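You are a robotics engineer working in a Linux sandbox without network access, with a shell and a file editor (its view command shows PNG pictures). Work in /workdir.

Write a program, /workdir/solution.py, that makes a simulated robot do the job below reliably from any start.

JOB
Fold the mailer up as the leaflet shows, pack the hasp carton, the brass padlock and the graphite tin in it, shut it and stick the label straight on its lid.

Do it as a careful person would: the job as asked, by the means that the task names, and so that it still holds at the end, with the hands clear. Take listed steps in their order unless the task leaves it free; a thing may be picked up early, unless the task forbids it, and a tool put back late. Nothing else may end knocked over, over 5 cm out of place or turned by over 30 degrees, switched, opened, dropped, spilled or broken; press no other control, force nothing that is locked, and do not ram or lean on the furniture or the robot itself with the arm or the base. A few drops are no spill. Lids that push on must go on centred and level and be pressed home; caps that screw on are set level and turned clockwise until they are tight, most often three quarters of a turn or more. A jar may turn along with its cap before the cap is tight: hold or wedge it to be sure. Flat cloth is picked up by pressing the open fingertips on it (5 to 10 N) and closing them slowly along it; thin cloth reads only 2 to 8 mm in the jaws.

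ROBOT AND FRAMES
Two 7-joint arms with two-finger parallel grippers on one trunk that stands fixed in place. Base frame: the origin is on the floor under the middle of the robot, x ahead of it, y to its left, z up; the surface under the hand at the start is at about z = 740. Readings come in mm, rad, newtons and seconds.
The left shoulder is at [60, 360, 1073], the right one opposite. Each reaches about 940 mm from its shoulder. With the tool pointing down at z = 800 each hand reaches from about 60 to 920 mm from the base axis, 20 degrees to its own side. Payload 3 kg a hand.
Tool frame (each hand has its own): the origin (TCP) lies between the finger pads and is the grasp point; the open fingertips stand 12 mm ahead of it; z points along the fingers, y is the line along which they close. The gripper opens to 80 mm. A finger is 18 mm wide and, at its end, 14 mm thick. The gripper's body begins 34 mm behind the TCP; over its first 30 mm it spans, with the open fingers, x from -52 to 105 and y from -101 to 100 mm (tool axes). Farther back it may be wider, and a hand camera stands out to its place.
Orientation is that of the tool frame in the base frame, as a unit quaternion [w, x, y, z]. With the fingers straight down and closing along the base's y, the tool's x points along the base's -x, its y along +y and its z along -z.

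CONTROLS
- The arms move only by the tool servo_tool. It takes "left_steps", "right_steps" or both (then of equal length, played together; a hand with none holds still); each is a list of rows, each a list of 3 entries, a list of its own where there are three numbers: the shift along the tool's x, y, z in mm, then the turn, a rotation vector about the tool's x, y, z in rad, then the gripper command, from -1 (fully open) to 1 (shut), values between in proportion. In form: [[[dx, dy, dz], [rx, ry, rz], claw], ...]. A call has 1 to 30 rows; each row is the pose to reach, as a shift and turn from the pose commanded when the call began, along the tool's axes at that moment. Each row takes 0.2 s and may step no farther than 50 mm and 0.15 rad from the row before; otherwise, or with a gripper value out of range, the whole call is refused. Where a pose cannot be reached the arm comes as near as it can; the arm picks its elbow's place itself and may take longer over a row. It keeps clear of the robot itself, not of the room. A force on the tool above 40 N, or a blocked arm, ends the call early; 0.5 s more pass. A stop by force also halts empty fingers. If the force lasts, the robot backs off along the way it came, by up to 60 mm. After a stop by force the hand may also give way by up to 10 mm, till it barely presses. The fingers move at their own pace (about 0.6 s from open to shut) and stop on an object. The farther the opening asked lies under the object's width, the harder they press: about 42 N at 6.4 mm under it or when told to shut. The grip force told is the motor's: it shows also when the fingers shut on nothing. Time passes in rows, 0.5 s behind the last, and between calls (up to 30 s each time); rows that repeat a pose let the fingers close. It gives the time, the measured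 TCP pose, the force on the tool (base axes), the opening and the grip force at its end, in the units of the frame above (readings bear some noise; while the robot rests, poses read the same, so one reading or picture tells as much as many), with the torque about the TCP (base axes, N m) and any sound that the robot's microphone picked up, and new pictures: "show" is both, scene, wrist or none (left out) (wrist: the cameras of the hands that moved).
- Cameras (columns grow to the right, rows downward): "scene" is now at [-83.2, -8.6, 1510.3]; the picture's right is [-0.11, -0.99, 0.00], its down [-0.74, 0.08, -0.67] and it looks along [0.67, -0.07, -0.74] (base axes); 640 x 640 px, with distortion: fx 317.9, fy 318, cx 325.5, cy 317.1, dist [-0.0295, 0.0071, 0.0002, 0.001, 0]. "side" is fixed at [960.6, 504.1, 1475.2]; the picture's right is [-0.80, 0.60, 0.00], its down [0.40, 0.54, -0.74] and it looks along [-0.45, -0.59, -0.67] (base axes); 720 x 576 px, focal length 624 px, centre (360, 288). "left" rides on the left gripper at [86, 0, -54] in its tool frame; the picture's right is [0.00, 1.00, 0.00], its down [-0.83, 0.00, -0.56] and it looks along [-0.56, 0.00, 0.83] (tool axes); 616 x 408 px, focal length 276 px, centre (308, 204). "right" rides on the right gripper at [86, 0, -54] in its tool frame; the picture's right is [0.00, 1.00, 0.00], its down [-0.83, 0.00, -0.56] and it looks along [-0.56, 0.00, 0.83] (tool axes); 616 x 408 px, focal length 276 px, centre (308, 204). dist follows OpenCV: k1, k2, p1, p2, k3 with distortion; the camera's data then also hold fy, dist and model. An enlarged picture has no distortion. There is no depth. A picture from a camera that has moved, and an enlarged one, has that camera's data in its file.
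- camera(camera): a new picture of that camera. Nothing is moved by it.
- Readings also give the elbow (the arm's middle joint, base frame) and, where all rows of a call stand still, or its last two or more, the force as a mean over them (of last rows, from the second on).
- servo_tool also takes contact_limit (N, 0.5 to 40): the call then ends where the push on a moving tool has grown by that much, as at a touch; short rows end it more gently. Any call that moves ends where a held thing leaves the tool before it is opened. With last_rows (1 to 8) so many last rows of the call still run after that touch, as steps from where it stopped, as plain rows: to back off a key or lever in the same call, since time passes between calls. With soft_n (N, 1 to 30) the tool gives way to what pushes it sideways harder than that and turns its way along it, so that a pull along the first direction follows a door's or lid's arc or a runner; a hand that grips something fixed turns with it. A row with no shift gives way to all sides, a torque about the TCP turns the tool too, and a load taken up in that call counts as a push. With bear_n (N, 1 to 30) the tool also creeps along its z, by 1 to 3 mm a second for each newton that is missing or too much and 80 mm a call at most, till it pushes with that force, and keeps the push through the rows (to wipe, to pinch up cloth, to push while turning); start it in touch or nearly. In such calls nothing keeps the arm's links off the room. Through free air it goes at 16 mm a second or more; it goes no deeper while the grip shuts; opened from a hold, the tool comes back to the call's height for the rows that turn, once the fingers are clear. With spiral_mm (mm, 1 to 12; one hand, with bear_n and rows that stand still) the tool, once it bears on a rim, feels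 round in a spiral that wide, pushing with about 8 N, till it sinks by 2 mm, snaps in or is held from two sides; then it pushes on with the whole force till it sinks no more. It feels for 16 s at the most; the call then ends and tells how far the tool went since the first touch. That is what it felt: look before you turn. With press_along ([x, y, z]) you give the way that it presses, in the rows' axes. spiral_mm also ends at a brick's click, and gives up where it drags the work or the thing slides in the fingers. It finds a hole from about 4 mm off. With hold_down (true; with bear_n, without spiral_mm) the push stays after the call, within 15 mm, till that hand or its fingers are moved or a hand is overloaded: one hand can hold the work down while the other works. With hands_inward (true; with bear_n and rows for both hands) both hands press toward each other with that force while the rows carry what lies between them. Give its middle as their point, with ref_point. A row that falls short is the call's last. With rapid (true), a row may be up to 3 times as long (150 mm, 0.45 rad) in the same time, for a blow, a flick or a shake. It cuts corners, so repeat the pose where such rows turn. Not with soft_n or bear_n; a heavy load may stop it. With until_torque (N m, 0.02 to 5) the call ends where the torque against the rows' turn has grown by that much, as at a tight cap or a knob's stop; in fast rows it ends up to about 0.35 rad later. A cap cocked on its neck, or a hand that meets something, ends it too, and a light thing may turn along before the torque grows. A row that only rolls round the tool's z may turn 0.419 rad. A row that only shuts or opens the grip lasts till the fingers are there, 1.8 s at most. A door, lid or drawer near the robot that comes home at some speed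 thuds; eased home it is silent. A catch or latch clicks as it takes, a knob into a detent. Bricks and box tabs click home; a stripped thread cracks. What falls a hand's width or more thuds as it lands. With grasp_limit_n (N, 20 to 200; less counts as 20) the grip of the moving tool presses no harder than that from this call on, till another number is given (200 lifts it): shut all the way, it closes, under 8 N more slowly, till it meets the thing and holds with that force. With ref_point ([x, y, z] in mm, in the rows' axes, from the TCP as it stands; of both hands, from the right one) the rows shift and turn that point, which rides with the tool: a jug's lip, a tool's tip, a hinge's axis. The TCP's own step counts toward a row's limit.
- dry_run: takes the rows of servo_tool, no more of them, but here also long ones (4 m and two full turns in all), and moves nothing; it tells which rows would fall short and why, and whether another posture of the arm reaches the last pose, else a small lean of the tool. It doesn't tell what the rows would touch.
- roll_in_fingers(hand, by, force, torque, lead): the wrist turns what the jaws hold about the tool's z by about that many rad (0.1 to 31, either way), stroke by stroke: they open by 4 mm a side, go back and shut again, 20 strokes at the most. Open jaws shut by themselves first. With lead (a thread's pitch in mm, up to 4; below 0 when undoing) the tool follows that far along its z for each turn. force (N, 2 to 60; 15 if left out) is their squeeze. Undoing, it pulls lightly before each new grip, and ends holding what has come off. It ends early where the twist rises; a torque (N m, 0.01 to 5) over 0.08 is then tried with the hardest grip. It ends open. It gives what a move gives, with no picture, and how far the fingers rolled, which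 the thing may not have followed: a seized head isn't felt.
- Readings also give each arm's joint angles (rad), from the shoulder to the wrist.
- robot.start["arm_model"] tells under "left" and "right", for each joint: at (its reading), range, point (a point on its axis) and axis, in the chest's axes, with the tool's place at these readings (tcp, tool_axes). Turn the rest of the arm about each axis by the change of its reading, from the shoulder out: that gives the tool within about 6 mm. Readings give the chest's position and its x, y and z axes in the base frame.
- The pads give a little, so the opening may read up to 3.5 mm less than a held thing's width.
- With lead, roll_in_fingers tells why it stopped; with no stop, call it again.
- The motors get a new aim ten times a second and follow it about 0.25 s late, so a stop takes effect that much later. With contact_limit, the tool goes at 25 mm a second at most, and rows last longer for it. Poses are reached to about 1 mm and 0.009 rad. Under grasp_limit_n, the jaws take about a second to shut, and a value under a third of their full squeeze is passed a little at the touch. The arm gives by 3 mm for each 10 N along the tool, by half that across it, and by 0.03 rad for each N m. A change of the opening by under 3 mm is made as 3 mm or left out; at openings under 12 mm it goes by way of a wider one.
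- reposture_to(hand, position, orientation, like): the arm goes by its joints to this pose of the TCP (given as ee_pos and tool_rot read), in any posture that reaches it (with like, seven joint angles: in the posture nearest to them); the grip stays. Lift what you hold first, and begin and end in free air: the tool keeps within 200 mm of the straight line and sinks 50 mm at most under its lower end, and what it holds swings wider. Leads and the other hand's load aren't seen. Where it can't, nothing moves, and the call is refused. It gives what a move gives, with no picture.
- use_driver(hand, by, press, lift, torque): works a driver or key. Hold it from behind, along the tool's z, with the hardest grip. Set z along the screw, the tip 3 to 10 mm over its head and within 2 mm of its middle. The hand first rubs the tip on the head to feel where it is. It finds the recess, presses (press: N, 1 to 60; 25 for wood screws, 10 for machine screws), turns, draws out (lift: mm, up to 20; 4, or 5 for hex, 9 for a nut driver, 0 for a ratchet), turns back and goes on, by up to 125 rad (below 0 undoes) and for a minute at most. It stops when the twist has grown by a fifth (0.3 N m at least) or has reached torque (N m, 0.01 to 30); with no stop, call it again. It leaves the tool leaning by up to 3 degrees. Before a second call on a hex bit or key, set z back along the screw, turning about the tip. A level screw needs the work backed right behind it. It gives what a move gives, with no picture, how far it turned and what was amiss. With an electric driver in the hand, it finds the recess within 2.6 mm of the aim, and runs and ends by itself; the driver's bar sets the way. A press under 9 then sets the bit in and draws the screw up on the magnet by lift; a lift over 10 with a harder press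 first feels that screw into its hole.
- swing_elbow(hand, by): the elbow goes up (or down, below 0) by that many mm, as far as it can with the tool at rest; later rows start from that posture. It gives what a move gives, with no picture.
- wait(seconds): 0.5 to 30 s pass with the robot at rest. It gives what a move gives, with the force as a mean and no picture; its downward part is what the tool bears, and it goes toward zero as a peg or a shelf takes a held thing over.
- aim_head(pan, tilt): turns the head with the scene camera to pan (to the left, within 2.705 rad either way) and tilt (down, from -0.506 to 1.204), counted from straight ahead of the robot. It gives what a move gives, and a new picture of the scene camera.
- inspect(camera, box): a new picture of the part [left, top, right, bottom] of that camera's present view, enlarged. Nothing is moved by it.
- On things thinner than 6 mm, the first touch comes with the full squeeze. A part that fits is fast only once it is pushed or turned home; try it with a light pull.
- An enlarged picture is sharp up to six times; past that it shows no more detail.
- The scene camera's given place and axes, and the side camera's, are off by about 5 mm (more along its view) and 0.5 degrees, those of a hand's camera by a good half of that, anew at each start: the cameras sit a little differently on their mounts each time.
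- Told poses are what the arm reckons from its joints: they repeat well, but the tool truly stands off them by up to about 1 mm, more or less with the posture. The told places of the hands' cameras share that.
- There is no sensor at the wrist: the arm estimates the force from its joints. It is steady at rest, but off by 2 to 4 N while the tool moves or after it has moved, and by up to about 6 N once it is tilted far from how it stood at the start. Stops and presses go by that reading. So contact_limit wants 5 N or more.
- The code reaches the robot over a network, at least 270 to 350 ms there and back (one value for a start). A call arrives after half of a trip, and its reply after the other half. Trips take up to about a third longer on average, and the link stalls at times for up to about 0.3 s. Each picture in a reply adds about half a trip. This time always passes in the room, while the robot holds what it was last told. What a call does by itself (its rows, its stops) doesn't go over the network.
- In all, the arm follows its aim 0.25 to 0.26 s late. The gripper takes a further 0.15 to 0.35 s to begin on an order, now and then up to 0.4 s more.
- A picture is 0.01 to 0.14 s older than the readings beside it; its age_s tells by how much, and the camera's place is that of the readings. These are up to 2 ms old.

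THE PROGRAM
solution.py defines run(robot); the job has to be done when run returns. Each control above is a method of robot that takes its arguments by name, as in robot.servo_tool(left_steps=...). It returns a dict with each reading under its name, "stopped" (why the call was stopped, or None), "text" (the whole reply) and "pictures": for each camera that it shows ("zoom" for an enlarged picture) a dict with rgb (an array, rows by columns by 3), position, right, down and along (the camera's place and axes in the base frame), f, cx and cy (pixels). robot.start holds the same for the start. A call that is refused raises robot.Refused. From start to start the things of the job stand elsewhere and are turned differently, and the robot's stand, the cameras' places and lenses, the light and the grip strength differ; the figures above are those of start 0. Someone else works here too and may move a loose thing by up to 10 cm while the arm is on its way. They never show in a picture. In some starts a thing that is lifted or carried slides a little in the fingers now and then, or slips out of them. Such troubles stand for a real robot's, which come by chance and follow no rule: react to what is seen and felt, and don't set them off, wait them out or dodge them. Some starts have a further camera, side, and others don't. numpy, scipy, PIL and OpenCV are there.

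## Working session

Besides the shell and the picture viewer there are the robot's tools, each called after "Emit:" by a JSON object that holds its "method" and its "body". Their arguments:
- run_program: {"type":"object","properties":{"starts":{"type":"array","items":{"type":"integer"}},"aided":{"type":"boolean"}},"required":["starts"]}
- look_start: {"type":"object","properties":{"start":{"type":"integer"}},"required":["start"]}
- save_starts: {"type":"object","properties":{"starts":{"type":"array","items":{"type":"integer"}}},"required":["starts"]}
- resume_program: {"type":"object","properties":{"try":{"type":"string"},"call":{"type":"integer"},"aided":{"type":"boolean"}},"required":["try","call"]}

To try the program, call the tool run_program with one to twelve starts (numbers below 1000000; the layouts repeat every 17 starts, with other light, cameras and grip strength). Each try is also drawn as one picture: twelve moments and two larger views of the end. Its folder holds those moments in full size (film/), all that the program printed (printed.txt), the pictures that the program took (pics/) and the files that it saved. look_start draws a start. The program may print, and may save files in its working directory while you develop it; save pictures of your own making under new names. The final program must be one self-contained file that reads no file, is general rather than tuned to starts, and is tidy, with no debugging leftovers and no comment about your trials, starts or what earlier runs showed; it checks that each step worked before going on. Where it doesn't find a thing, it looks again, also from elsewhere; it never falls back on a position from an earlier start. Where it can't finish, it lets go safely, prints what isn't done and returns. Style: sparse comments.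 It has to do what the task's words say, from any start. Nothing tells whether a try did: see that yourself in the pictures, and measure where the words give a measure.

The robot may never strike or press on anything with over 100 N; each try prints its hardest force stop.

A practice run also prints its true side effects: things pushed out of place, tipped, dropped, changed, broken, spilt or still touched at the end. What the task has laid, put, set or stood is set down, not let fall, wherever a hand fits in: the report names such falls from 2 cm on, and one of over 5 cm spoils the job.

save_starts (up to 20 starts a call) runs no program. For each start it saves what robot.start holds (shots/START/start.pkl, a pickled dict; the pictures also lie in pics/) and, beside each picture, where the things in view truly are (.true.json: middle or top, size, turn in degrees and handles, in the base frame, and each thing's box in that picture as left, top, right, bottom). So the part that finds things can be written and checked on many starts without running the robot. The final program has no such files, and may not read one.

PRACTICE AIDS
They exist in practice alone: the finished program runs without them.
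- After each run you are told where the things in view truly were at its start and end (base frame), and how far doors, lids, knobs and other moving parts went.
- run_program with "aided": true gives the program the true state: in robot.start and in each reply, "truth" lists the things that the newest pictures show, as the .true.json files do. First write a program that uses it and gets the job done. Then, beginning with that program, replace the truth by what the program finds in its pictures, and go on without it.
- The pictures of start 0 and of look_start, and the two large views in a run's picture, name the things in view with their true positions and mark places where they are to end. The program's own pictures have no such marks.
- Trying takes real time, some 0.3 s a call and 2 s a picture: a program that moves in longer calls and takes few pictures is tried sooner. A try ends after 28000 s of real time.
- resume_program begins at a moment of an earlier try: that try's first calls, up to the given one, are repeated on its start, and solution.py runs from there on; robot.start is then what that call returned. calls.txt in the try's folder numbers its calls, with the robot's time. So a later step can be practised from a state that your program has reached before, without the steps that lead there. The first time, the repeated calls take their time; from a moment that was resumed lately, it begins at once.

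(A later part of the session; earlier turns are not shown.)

Emit:
{"method": "run_program", "body": {"starts": [0,7,13], "aided": true}}

```text
start 0: the program ran to its end; ended at 468 s after 290 calls; force stops 1, the hardest at 40 N; side effects: none; picture: runs/063_start0/film.png
truly, at the start (base frame, mm): mailer middle [459.0, -24.0, 741.0], turned -71.0 degrees; hasp carton middle [544.0, 293.0, 757.0], turned -84.0 degrees; mailer inside top [462.0, -23.0, 743.0], turned -71.0 degrees; brass padlock middle [475.0, 290.0, 757.0], turned -3.0 degrees; graphite tin middle [616.0, 297.0, 757.0], turned -87.0 degrees; label middle [560.0, -371.0, 816.0], turned -105.0 degrees; mailer right back ear middle [576.0, -105.0, 741.0], turned to 0.0 degrees (shut 90.0, open 0.0); mailer right lid wing middle [653.0, -66.0, 741.0], turned to 0.0 degrees (shut 90.0, open 0.0); order board middle [544.0, 293.0, 744.0], turned -87.0 degrees; mailer right wall top middle [509.0, -170.0, 741.0], turned to 0.0 degrees (shut 90.0, open 0.0); mailer right outer wall middle [499.0, -140.0, 741.0], turned to -0.0 degrees (shut 90.0, open 0.0); mailer right inner wall middle [519.0, -200.0, 741.0], turned to 0.0 degrees (shut 90.0, open 0.0); mailer back wall middle [540.0, 4.0, 741.0], turned to -0.0 degrees (shut 90.0, open 0.0); mailer lid middle [619.0, 31.0, 741.0], turned to -0.0 degrees (shut 90.0, open 0.0); mailer right front ear middle [416.0, -160.0, 741.0], turned to -0.0 degrees (shut 90.0, open 0.0); mailer tuck flap middle [695.0, 57.0, 741.0], turned to -0.0 degrees (shut 90.0, open 0.0)
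truly, at the end (base frame, mm): mailer middle [440.0, -70.0, 788.0], turned -80.0 degrees; hasp carton middle [544.0, 293.0, 757.0], turned -84.0 degrees; mailer inside top [444.0, -69.0, 786.0], turned -80.0 degrees; brass padlock middle [475.0, 290.0, 757.0], turned -3.0 degrees; graphite tin middle [616.0, 297.0, 757.0], turned -87.0 degrees; label middle [560.0, -371.0, 816.0], turned -105.0 degrees; mailer right inner wall middle [524.0, -213.0, 826.0], turned to 1.3 degrees (shut 90.0, open 0.0); label feeder middle [616.0, -386.0, 777.0], turned -105.0 degrees; mailer left inner wall middle [409.0, 114.0, 790.0], turned to 1.2 degrees (shut 90.0, open 0.0); mailer right wall top middle [500.0, -198.0, 812.0], turned to 7.9 degrees (shut 90.0, open 0.0); order board middle [544.0, 293.0, 744.0], turned -87.0 degrees; mailer right front ear middle [460.0, -160.0, 846.0], turned to 84.6 degrees (shut 90.0, open 0.0); mailer left front ear middle [428.0, 21.0, 847.0], turned to 85.2 degrees (shut 90.0, open 0.0); mailer left wall top middle [413.0, 83.0, 789.0], turned to 1.1 degrees (shut 90.0, open 0.0); mailer right outer wall middle [477.0, -179.0, 799.0], turned to 44.7 degrees (shut 90.0, open 0.0); mailer left outer wall middle [419.0, 51.0, 789.0], turned to 0.6 degrees (shut 90.0, open 0.0)
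truly, parts that move: mailer right back ear turns from 90 (shut) to 0 (open) degrees: 0 at the start, -1.2 to 144.9 on the way, 82.8 at the end; mailer right lid wing turns from 90 (shut) to 0 (open) degrees: 0 at the start, 0 to 0.6 on the way, 0.6 at the end; mailer right wall top turns from 90 (shut) to 0 (open) degrees: 0 at the start, 0 to 19.1 on the way, 7.9 at the end; mailer right outer wall turns from 90 (shut) to 0 (open) degrees: -0 at the start, -0 to 87.4 on the way, 44.7 at the end; mailer right inner wall turns from 90 (shut) to 0 (open) degrees: 0 at the start, 0 to 5.7 on the way, 1.3 at the end; mailer back wall turns from 90 (shut) to 0 (open) degrees: -0 at the start, -1.3 to 139 on the way, 69.3 at the end; mailer lid turns from 90 (shut) to 0 (open) degrees: -0 at the start, -37.7 to 1.2 on the way, -18 at the end; mailer right front ear turns from 90 (shut) to 0 (open) degrees: -0 at the start, -2.9 to 146.2 on the way, 84.6 at the end

start 7: the program ran to its end; ended at 467 s after 261 calls; force stops 2, the hardest at 48 N; side effects: none; picture: runs/063_start7/film.png
truly, at the start (base frame, mm): mailer middle [540.0, -132.0, 741.0], turned -100.0 degrees; hasp carton middle [557.0, 204.0, 757.0], turned 64.0 degrees; mailer inside top [544.0, -133.0, 743.0], turned -100.0 degrees; brass padlock middle [618.0, 170.0, 757.0], turned 145.0 degrees; graphite tin middle [494.0, 238.0, 757.0], turned 61.0 degrees; label middle [600.0, -377.0, 816.0], turned -118.0 degrees; mailer right outer wall middle [519.0, -253.0, 741.0], turned to -0.0 degrees (shut 90.0, open 0.0); mailer right wall top middle [514.0, -285.0, 741.0], turned to 0.0 degrees (shut 90.0, open 0.0); mailer right inner wall middle [508.0, -316.0, 741.0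], turned to 0.0 degrees (shut 90.0, open 0.0); mailer right back ear middle [603.0, -259.0, 741.0], turned to 0.0 degrees (shut 90.0, open 0.0); order board middle [557.0, 204.0, 744.0], turned 61.0 degrees; mailer right front ear middle [438.0, -231.0, 741.0], turned to -0.0 degrees (shut 90.0, open 0.0); label feeder middle [651.0, -404.0, 777.0], turned -118.0 degrees; mailer back wall middle [624.0, -147.0, 741.0], turned to -0.0 degrees (shut 90.0, open 0.0); mailer right lid wing middle [690.0, -263.0, 741.0], turned to 0.0 degrees (shut 90.0, open 0.0); mailer front wall middle [456.0, -117.0, 741.0], turned to 0.0 degrees (shut 90.0, open 0.0)
truly, at the end (base frame, mm): mailer middle [468.0, -125.0, 741.0], turned -84.0 degrees; hasp carton middle [557.0, 204.0, 757.0], turned 64.0 degrees; mailer inside top [471.0, -124.0, 743.0], turned -84.0 degrees; brass padlock middle [618.0, 170.0, 757.0], turned 145.0 degrees; graphite tin middle [494.0, 238.0, 757.0], turned 61.0 degrees; label middle [600.0, -377.0, 816.0], turned -118.0 degrees; mailer left lid wing middle [554.0, -12.0, 846.0], turned to 0.8 degrees (shut 90.0, open 0.0); order board middle [557.0, 204.0, 744.0], turned 61.0 degrees; mailer right wall top middle [481.0, -253.0, 791.0], turned to 45.7 degrees (shut 90.0, open 0.0); mailer right lid wing middle [575.0, -217.0, 846.0], turned to 0.4 degrees (shut 90.0, open 0.0); mailer right inner wall middle [478.0, -225.0, 803.0], turned to 64.0 degrees (shut 90.0, open 0.0); label feeder middle [651.0, -404.0, 777.0], turned -118.0 degrees; mailer left inner wall middle [448.0, 61.0, 743.0], turned to 1.1 degrees (shut 90.0, open 0.0); mailer right outer wall middle [479.0, -235.0, 764.0], turned to 51.9 degrees (shut 90.0, open 0.0); mailer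 left wall top middle [452.0, 29.0, 742.0], turned to 1.0 degrees (shut 90.0, open 0.0); mailer right front ear middle [440.0, -220.0, 773.0], turned to 84.5 degrees (shut 90.0, open 0.0)
truly, parts that move: mailer right outer wall turns from 90 (shut) to 0 (open) degrees: -0 at the start, -0 to 90.4 on the way, 51.9 at the end; mailer right wall top turns from 90 (shut) to 0 (open) degrees: 0 at the start, 0 to 99.3 on the way, 45.7 at the end; mailer right inner wall turns from 90 (shut) to 0 (open) degrees: 0 at the start, 0 to 109.1 on the way, 64 at the end; mailer right back ear turns from 90 (shut) to 0 (open) degrees: 0 at the start, -1 to 144.8 on the way, 83.3 at the end; mailer right front ear turns from 90 (shut) to 0 (open) degrees: -0 at the start, -4 to 146 on the way, 84.5 at the end; mailer back wall turns from 90 (shut) to 0 (open) degrees: -0 at the start, -0.3 to 139.2 on the way, 77.4 at the end; mailer right lid wing turns from 90 (shut) to 0 (open) degrees: 0 at the start, 0 to 0.4 on the way, 0.4 at the end; mailer front wall turns from 90 (shut) to 0 (open) degrees: 0 at the start, 0 to 136.6 on the way, 80.3 at the end

start 13: the program ran to its end; ended at 953 s after 512 calls; force stops 0; side effects: none; picture: runs/063_start13/film.png
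truly, at the start (base frame, mm): mailer middle [498.0, -19.0, 741.0], turned -78.0 degrees; hasp carton middle [589.0, 318.0, 757.0], turned -94.0 degrees; mailer inside top [502.0, -18.0, 743.0], turned -78.0 degrees; brass padlock middle [520.0, 328.0, 757.0], turned -13.0 degrees; graphite tin middle [660.0, 310.0, 757.0], turned -97.0 degrees; label middle [620.0, -217.0, 816.0], turned -124.0 degrees; mailer right wall top middle [531.0, -170.0, 741.0], turned to 0.0 degrees (shut 90.0, open 0.0); mailer right inner wall middle [538.0, -202.0, 741.0], turned to 0.0 degrees (shut 90.0, open 0.0); mailer right outer wall middle [524.0, -139.0, 741.0], turned to -0.0 degrees (shut 90.0, open 0.0); label feeder middle [668.0, -250.0, 777.0], turned -124.0 degrees; mailer right back ear middle [604.0, -113.0, 741.0], turned to 0.0 degrees (shut 90.0, open 0.0); mailer right front ear middle [440.0, -149.0, 741.0], turned to -0.0 degrees (shut 90.0, open 0.0); mailer right lid wing middle [686.0, -84.0, 741.0], turned to 0.0 degrees (shut 90.0, open 0.0); mailer back wall middle [581.0, -1.0, 741.0], turned to -0.0 degrees (shut 90.0, open 0.0); order board middle [589.0, 318.0, 744.0], turned -97.0 degrees; mailer front wall middle [415.0, -37.0, 741.0], turned to 0.0 degrees (shut 90.0, open 0.0)
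truly, at the end (base frame, mm): mailer middle [494.0, -6.0, 741.0], turned -90.0 degrees; hasp carton middle [494.0, -53.0, 751.0], turned -1.0 degrees; mailer inside top [498.0, -6.0, 743.0], turned -90.0 degrees; brass padlock middle [483.0, 40.0, 751.0], turned 89.0 degrees; graphite tin middle [497.0, -9.0, 751.0], turned -98.0 degrees; label middle [620.0, -217.0, 816.0], turned -124.0 degrees; order board middle [589.0, 318.0, 744.0], turned -97.0 degrees; label feeder middle [668.0, -250.0, 777.0], turned -124.0 degrees; mailer right wall top middle [493.0, -96.0, 800.0], turned to 83.5 degrees (shut 90.0, open 0.0); mailer left wall top middle [494.0, 85.0, 800.0], turned to 83.1 degrees (shut 90.0, open 0.0); mailer right outer wall middle [493.0, -99.0, 771.0], turned to 89.5 degrees (shut 90.0, open 0.0); mailer left outer wall middle [494.0, 88.0, 771.0], turned to 89.6 degrees (shut 90.0, open 0.0); mailer right lid wing middle [494.0, -88.0, 777.0], turned to 88.9 degrees (shut 90.0, open 0.0); mailer left lid wing middle [495.0, 77.0, 777.0], turned to 88.9 degrees (shut 90.0, open 0.0); mailer right inner wall middle [493.0, -92.0, 772.0], turned to 95.8 degrees (shut 90.0, open 0.0); mailer left inner wall middle [494.0, 81.0, 772.0], turned to 96.1 degrees (shut 90.0, open 0.0)
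truly, parts that move: mailer right wall top turns from 90 (shut) to 0 (open) degrees: 0 at the start, 0 to 99.4 on the way, 83.5 at the end; mailer right inner wall turns from 90 (shut) to 0 (open) degrees: 0 at the start, 0 to 99.1 on the way, 95.8 at the end; mailer right outer wall turns from 90 (shut) to 0 (open) degrees: -0 at the start, -0 to 90.4 on the way, 89.5 at the end; mailer right back ear turns from 90 (shut) to 0 (open) degrees: 0 at the start, -1.2 to 143.8 on the way, 89.5 at the end; mailer right front ear turns from 90 (shut) to 0 (open) degrees: -0 at the start, -2.6 to 143.5 on the way, 89.5 at the end; mailer right lid wing turns from 90 (shut) to 0 (open) degrees: 0 at the start, 0 to 153.4 on the way, 88.9 at the end; mailer back wall turns from 90 (shut) to 0 (open) degrees: -0 at the start, -0.2 to 136.9 on the way, 90.4 at the end; mailer front wall turns from 90 (shut) to 0 (open) degrees: 0 at the start, 0 to 135.8 on the way, 89.4 at the end
```

```bash
cd /workdir; ./sm 063 220 8; grep '^==' runs/063_start13/log.txt
```

```text
## runs/063_start0: == FAILED lock the right wall
stopped in row 9 (left hand): the force on the tool passed its limit at 40 N (the readings are from after the stop); the commanded pose is now the measured one
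the mailer is not to be seen as expected
the mailer is not to be seen as expected
the mailer is not to be seen as expected
the mailer is not to be seen as expected
the mailer is not to be seen as expected
== FAILED lock the right wall
== end [440.0, -70.0, 788.0] 10 56 LFE=85 RFE=85 ROW=45 RWT=8 label [  65.9 -317.3   76. ] -25 hasp  [165.5 339.4  17. ] -4 brass [ 97.  348.5  17. ] 77 graph [237.1 330.9  17. ] -7
  fit[210] look:738<approach:831<clamp_ears:1020 len 256 share 0.22 moved 18 0.3s err [ 70.9 -10.7 -46.5] -8.9 tilt 0/56 FW=80/65 LOW=-5/1 BAD
  fit[214] look:742<approach:831<clamp_ears:1020 len 180 share 0.25 moved 18 0.3s err [ -4.7 -25.  -46.5] 43.9 tilt 0/56 FW=80/65 BAD
  fit[220] look:738<approach:831<clamp_ears:1020 len 240 share 0.19 moved 15 0.3s err [ 65.  -12.4 -46.5] -7.7 tilt 0/56  BAD
  fit[224] look:742<approach:831<clamp_ears:1020 len 212 share 0.19 moved 22 0.3s err [ 27.6 -19.7 -46.5] 35.3 tilt 0/56 RWT=3/8 BAD
  fit[227] look:738 len 241 share 0.20 moved 15 0.3s err [ 65.1 -12.5 -46.5] -7.6 tilt 0/56  BAD
  fit[231] look:742 len 207 share 0.19 moved 22 0.3s err [ 27.7 -19.8 -46.5] 35.3 tilt 0/56  BAD
  fit[234] look:738 len 246 share 0.20 moved 14 0.3s err [ 64.8 -12.7 -46.5] -7.6 tilt 0/56  BAD
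  fit[238] look:742 len 196 share 0.18 moved 21 0.3s err [ 27.2 -20.2 -46.5] 35.6 tilt 0/56 RWT=3/8 BAD
## runs/063_start7: == FAILED crease the left wall
the mailer slipped in the fingers
stopped in row 4 (right hand): the force on the tool passed its limit at 48 N (the readings are from after the stop); the commanded pose is now the measured one
stopped in row 4 (right hand): the force on the tool passed its limit at 48 N (the readings are from after the stop); the commanded pose is now the measured one
== FAILED crease the left wall
== end [468.0, -125.0, 741.0] 6 0 RFE=84 ROW=52 RWT=46 RIW=64 label [ 104.9 -264.4   76. ] -34 hasp  [122.9 317.9  17. ] -32 brass [180.  277.7  17. ] 49 graph [ 63.8 358.3  17. ] -35
  fit[230] look_in_hand:757<tip:871<crease_side:1006 len 1744 share 0.95 moved 15 0.3s err [-0.3 -0.5  0.3] 3.6 tilt 27/27 LFE=85/74 RWT=89/68 RIW=90/101 BAD
## runs/063_start13: == FAILED take the label
the mailer slipped in the fingers
the mailer slipped in the fingers
the label is no longer where it was seen
the label is no longer where it was seen
the label is no longer where it was seen
== FAILED take the label
== end [494.0, -6.0, 741.0] 0 0 LLW=89 LOW=90 LWT=83 LIW=96 RLW=89 ROW=90 RWT=84 RIW=96 label [ 126. -211.   76.] -34 hasp  [  0. -47.  11.] 89 brass [-11.  46.  11.] -1 graph [ 3. -3. 11.] -8
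== 0 find the flat mailer call 0 t0 real 0
== 1 fold the front wall call 26 t40 real 37
== 2 fold the back wall call 66 t118 real 135
== 3 fold the left ears call 100 t183 real 283
== 4 fold the right ears call 206 t374 real 779
== 5 crease the right wall call 241 t440 real 922
== 6 lock the right wall call 255 t466 real 993
== 7 crease the left wall call 291 t540 real 1089
== 8 lock the left wall call 317 t582 real 1192
== 9 crease the tuck flap call 338 t622 real 1311
== 10 pack the hasp carton call 358 t654 real 1395
== 11 pack the brass padlock call 376 t687 real 1426
== 12 pack the graphite tin call 394 t717 real 1458
== 13 fold the left wing call 412 t750 real 1491
== 14 fold the right wing call 432 t792 real 1546
== 15 shut the lid call 452 t835 real 1602
== 16 take the label call 481 t895 real 1678
== FAILED take the label
== end [494.0, -6.0, 741.0] 0 0 LLW=89 LOW=90 LWT=83 LIW=96 RLW=89 ROW=90 RWT=84 RIW=96 label [ 126. -211.   76.] -34 hasp  [  0. -47.  11.] 89 brass [-11.  46.  11.] -1 graph [ 3. -3. 11.] -8
```

```bash
cd /workdir; cat > lv <<'E'
#!/bin/bash
# lv RUNDIRPREFIX from to : log lines between two call numbers
awk -v a=$2 -v b=$3 '{ if (match($0,/\[[0-9]+\]/)) n=substr($0,RSTART+1,RLENGTH-2)+0; if (n>=a && n<=b) print }' runs/$1/log.txt | grep -v 'ready:\| repo ' | sed -E 's/\.0\b//g; s/  +/ /g; s/ serv / /; s/\[ /[/g; s/look:[0-9]+<//' | cut -c1-${4:-210}
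E
chmod +x lv; ./lv 063_start0 185 207; echo; ./lv 063_start7 185 261
```

```text
 fit[186] look_in_hand:757<still_in_hand:992<fold_ears:989 len 1472 share 0.96 moved 7 0.3s err [-0.4 0.3 -0.2] -1.6 tilt 27/26 
== 5 crease the right wall call 186 t343 real 629
 fit[190] look_in_hand:757<tip:871<crease_side:1006 len 1899 share 0.97 moved 6 0.3s err [-0.1 0.3 -0.1] -1.5 tilt 26/26 LBE=92/84
 .[191] t353 crease_side:1006 F 1 3 w 2.6 19.5 | [494, -59, 800] 0 26 FW=87 BW=72 LFE=85 LBE=84 LOW=12 LWT=7 LIW=6 RWT=8
 .[192] t357 crease_side:1008 F 3 1 w 2.6 19.5 | [495, -72, 742] 0 0 FW=89 LFE=85 LBE=84 RFE=89 RBE=88 ROW=87 RWT=13 RIW=6
 .[193] t360 wait wait:180<crease_side:1010 F 2 1 w 2.6 19.5 | [495, -72, 742] 0 0 FW=89 LFE=85 LBE=84 RFE=89 RBE=88 ROW=87 RWT=13 RIW=6
 .[194] t362 crease_side:1011 F 2 1 w 2.6 19.5 | [495, -71, 742] 0 0 FW=89 BW=72 LFE=85 LBE=84 ROW=45 RWT=8
 .[195] t364 withdraw:815<crease_side:1012 F 2 2 w 2.6 19.5 | [495, -72, 742] 0 0 FW=89 BW=72 LFE=85 LBE=84 RFE=85
 fit[200] crease_side:1013 len 1375 share 0.96 moved 2 0.3s err [0.2 0.5 -0.5] 0.2 
== 6 lock the right wall call 200 t370 real 699
 .[201] t373 let_go:884<clamp_ears:1019 F 1 1 w 2.6 19.5 | [494, -72, 742] 0 0 FW=80 BW=72 L=-18 LFE=85 LBE=84 RFE=85
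 .[202] t375 withdraw:813<let_go:885 F 2 1 w 22.6 19.5 | [503, -72, 742] 0 1 FW=80 BW=71 LFE=85 LBE=84 RFE=85 ROW=45
 .[203] t377 withdraw:815<let_go:885 F 2 1 w 22.6 19.5 | [440, -70, 788] 10 56 FW=65 BW=69 LFE=85 LBE=84 RFE=85 ROW=45
 .[207] t387 approach:830<clamp_ears:1020 F 5 1 w 79.8 19.5 | [440, -70, 788] 10 56 FW=65 BW=69 L=-18 LFE=85 LBE=84

 .[185] t344 approach:830<clamp_ears:1020 F 6 3 w 79.7 19.9 | [463, -101, 741] 0 0 FW=80 BW=73 L=-18 LFE=84 LBE=83
 fit[188] approach:831<clamp_ears:1020 len 2020 share 0.96 moved 1 0.3s err [-0.5 0.2 0.5] 0.2 
 .[189] t347 clamp_ears:1021<lock_side:1029 F 6 3 w 79.7 19.9 | [463, -101, 741] 0 0 FW=80 BW=73 L=-18 LFE=84 LBE=83 RFE=84
 ![190] t352 clamp_ears:1023<lock_side:1029 F 14 3 w 49.4 19.9 | [463, -101, 741] 0 0 FW=87 BW=89 L=-18 LFE=84 LBE=84
 ![192] t357 approach:830<lock_side:1040 F 15 2 w 49.4 19.9 | [463, -101, 741] 0 0 FW=87 BW=89 L=-18 LFE=84 LBE=84
 fit[195] approach:831<lock_side:1040 len 1826 share 0.99 moved 0 0.3s err [-0.5 0.1 0.5] 0.4 
 ![196] t363 lock_side:1041 F 14 6 w 49.4 34.8 | [463, -101, 742] 0 0 LFE=85 LBE=85 RFE=90 RBE=90 ROW=90 RWT=26 RIW=13
 ![197] t367 lock_side:1044 F 13 2 w 49.4 41.3 | [462, -100, 741] 0 0 LFE=87 LBE=88 RFE=90 RBE=90 ROW=90 RWT=99 RIW=21
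 ![198] t369 lock_side:1046 F 13 2 w 49.4 32.4 | [462, -99, 741] 0 0 LFE=88 LBE=89 RFE=90 RBE=90 ROW=90 RWT=99 RIW=46
 ![199] t371 lock_side:1046 F 13 7 w 49.4 26.2 | [462, -99, 741] 0 0 LFE=89 LBE=90 RFE=90 RBE=90 ROW=90 RWT=99 RIW=59
 .[200] t372 lock_side:1046 F 11 7 w 49.4 23.3 | [463, -101, 741] 1 0 LFE=86 LBE=87 RFE=90 RBE=90 ROW=90 RWT=86 RIW=77
 ![201] t374 lock_side:1046 F 13 5 w 49.4 17.5 | [462, -101, 741] 1 0 LFE=84 LBE=85 RFE=90 RBE=90 ROW=90 RWT=73 RIW=97
 ![202] t376 lock_side:1046 F 7 1 w 49.7 9.1 stopped in row 5 (right hand): the held thing left the tool; the commanded pose is now the | [462, -101, 742] 0 0 LFE=84 LBE=83 RFE=90 RBE=90 ROW=90 RWT=72 RIW=108
 .[203] t378 lock_side:1046 F 7 4 w 49.7 9.1 | [462, -101, 741] 0 0 LFE=83 LBE=83 RFE=90 RBE=90 ROW=90 RWT=72 RIW=109
 ![204] t379 lock_side:1047 F 7 2 w 49.7 9.1 stopped in row 3 (right hand): the force on the tool changed by as much as was asked; the | [462, -101, 742] 0 0 LFE=83 LBE=83 RFE=90 RBE=90 ROW=90 RWT=72 RIW=108
 .[205] t381 lock_side:1048 F 6 4 w 49.7 9.1 | [463, -104, 742] 1 0 LFE=75 LBE=78 RFE=90 RBE=90 ROW=90 RWT=71 RIW=109
 .[206] t382 lock_side:1053 F 6 4 w 49.7 9.1 | [463, -105, 742] 1 0 FW=88 BW=89 LFE=74 LBE=77 RFE=90 RBE=90 ROW=90 RWT=71 RIW=109
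 .[207] t384 lock_side:1054 F 5 2 w 49.7 24.2 | [463, -99, 741] 1 0 LFE=74 LBE=77 RFE=90 RBE=90 ROW=90 RWT=70 RIW=109
 fit[214] lock_side:1058 len 2101 share 0.96 moved 2 0.3s err [-1. -0. 0.5] -0.4 LFE=85/74 LBE=84/77 RWT=90/70
== 7 crease the left wall call 214 t397 real 747
 .[216] t404 approach:830<hold:855 F 2 4 w 49.7 50.2 | [463, -99, 741] 1 0 FW=86 BW=89 L=-18 LFE=74 RFE=90 RBE=90 ROW=90 RWT=70 RIW=109
 fit[219] approach:831<hold:855 len 1757 share 0.96 moved 0 0.3s err [-1. -0. 0.5] -0.5 LFE=85/74 RWT=90/70 RIW=90/109
 .[220] t408 hold:856<crease_side:999 F 2 2 w 49.7 50.2 | [463, -99, 741] 1 0 FW=86 BW=89 L=-18 LFE=74 RFE=90 RBE=90 ROW=90 RWT=70 RIW=109
 .[221] t410 hold:857<crease_side:999 F 2 2 w 49.7 2.9 | [461, -98, 742] 1 0 FW=90 BW=88 L=-18 LFE=74 RFE=90 RBE=90 ROW=90 RWT=70 RIW=109
 .[222] t411 hold:860<crease_side:999 F 2 2 w 49.7 2.9 | [463, -100, 742] 0 0 FW=90 BW=88 L=-18 LFE=74 RFE=90 RBE=90 ROW=90 RWT=70 RIW=109
 fit[225] hold:862<crease_side:999 len 1478 share 0.97 moved 2 0.3s err [-0.9 -0.5 -0.5] 0.4 LFE=85/74 RWT=90/70 RIW=90/109
 .[227] t418 tip:870<crease_side:1006 F 1 3 w 49.7 2.9 | [462, -111, 796] 0 27 FW=83 BW=82 L=-18 LFE=74 RFE=90 RBE=90 ROW=90 RWT=70 RIW=109
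 fit[230] look_in_hand:757<tip:871<crease_side:1006 len 1744 share 0.95 moved 15 0.3s err [-0.3 -0.5 0.3] 3.6 tilt 27/27 LFE=85/74 RWT=89/68 RIW=90/101 BAD
the mailer slipped in the fingers
 .[232] t425 let_go:884<clear_hands:822 F 1 2 w 49.7 2.9 | [463, -101, 742] 0 0 FW=89 BW=82 L=-18 LFE=74 RFE=89 RBE=89 ROW=89 RWT=74 RIW=96
 .[233] t427 withdraw:813<let_go:885 F 1 3 w 49.7 22.8 | [464, -114, 741] 5 0 FW=82 BW=82 L=-18 LFE=74 RFE=89 RBE=89 ROW=87 RWT=66 RIW=76
 .[234] t429 withdraw:815<let_go:885 F 1 2 w 49.7 22.8 | [464, -116, 741] 6 0 FW=80 BW=77 L=-18 LFE=74 RFE=85 RBE=83 ROW=52 RWT=53 RIW=61
 fit[238] look:738 len 1828 share 0.86 moved 23 0.3s err [-0.8 -0.6 0.5] -0.2 RFE=90/85 RBE=90/83 ROW=90/52 RWT=90/53 RIW=90/61
 .[241] t440 approach:830<hold:855 F 1 2 w 49.7 49.9 | [464, -116, 741] 6 0 FW=80 BW=77 L=-18 LFE=74 RFE=85 RBE=83 ROW=52 RWT=53 RIW=61
 fit[244] approach:831<hold:855 len 1280 share 0.84 moved 1 0.3s err [-1. -0.2 0.5] -0.4 FW=90/80 LFE=85/74 RFE=90/85 RBE=91/83 ROW=89/52 RWT=90/53 RIW=90/61
 ![245] t444 hold:856<crease_side:999 F 1 4 w 49.7 49.9 stopped in row 4 (right hand): the force on the tool passed its limit at 48 N (the reading | [467, -120, 741] 6 0 FW=80 BW=78 L=-18 LFE=74 RFE=84 RBE=98 R
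stopped in row 4 (right hand): the force on the tool passed its limit at 48 N (the readings are from after the stop); the commanded pose is now the measured one
 .[247] t447 withdraw:815<clear_hands:821 F 1 4 w 49.7 49.9 | [467, -120, 741] 6 0 FW=80 BW=77 L=-18 RFE=84 RBE=83 ROW=52 RWT=48 RIW=64
 fit[252] look:738 len 1819 share 0.86 moved 6 0.3s err [-0.6 -0. 0.5] -0 RFE=90/84 ROW=88/52 RWT=90/48 RIW=90/64
 .[254] t457 approach:830<hold:855 F 2 3 w 49.7 49.9 | [467, -120, 741] 6 0 FW=80 BW=77 L=-18 LFE=74 RFE=84 RBE=83 ROW=52 RWT=48 RIW=64
 fit[257] approach:831<hold:855 len 1362 share 0.88 moved 0 0.3s err [-0.6 0.2 0.5] -0.1 FW=90/80 LFE=85/74 RFE=90/84 RBE=91/83 ROW=88/52 RWT=90/48 RIW=90/64
 ![258] t461 hold:856<crease_side:999 F 1 3 w 49.7 49.9 stopped in row 4 (right hand): the force on the tool passed its limit at 48 N (the reading | [469, -124, 741] 6 0 FW=80 BW=78 L=-18 LFE=74 RFE=84 RBE=94 R
stopped in row 4 (right hand): the force on the tool passed its limit at 48 N (the readings are from after the stop); the commanded pose is now the measured one
 .[259] t463 withdraw:815<clear_hands:821 F 1 3 w 49.7 49.9 | [468, -125, 741] 6 0 FW=80 BW=77 L=-18 RFE=84 RBE=83 ROW=52 RWT=46 RIW=64
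== FAILED crease the left wall
== end [468, -125, 741] 6 0 RFE=84 ROW=52 RWT=46 RIW=64 label [104.9 -264.4 76. ] -34 hasp [122.9 317.9 17. ] -32 brass [180. 277.7 17. ] 49 graph [63.8 358.3 17. ] -35
```

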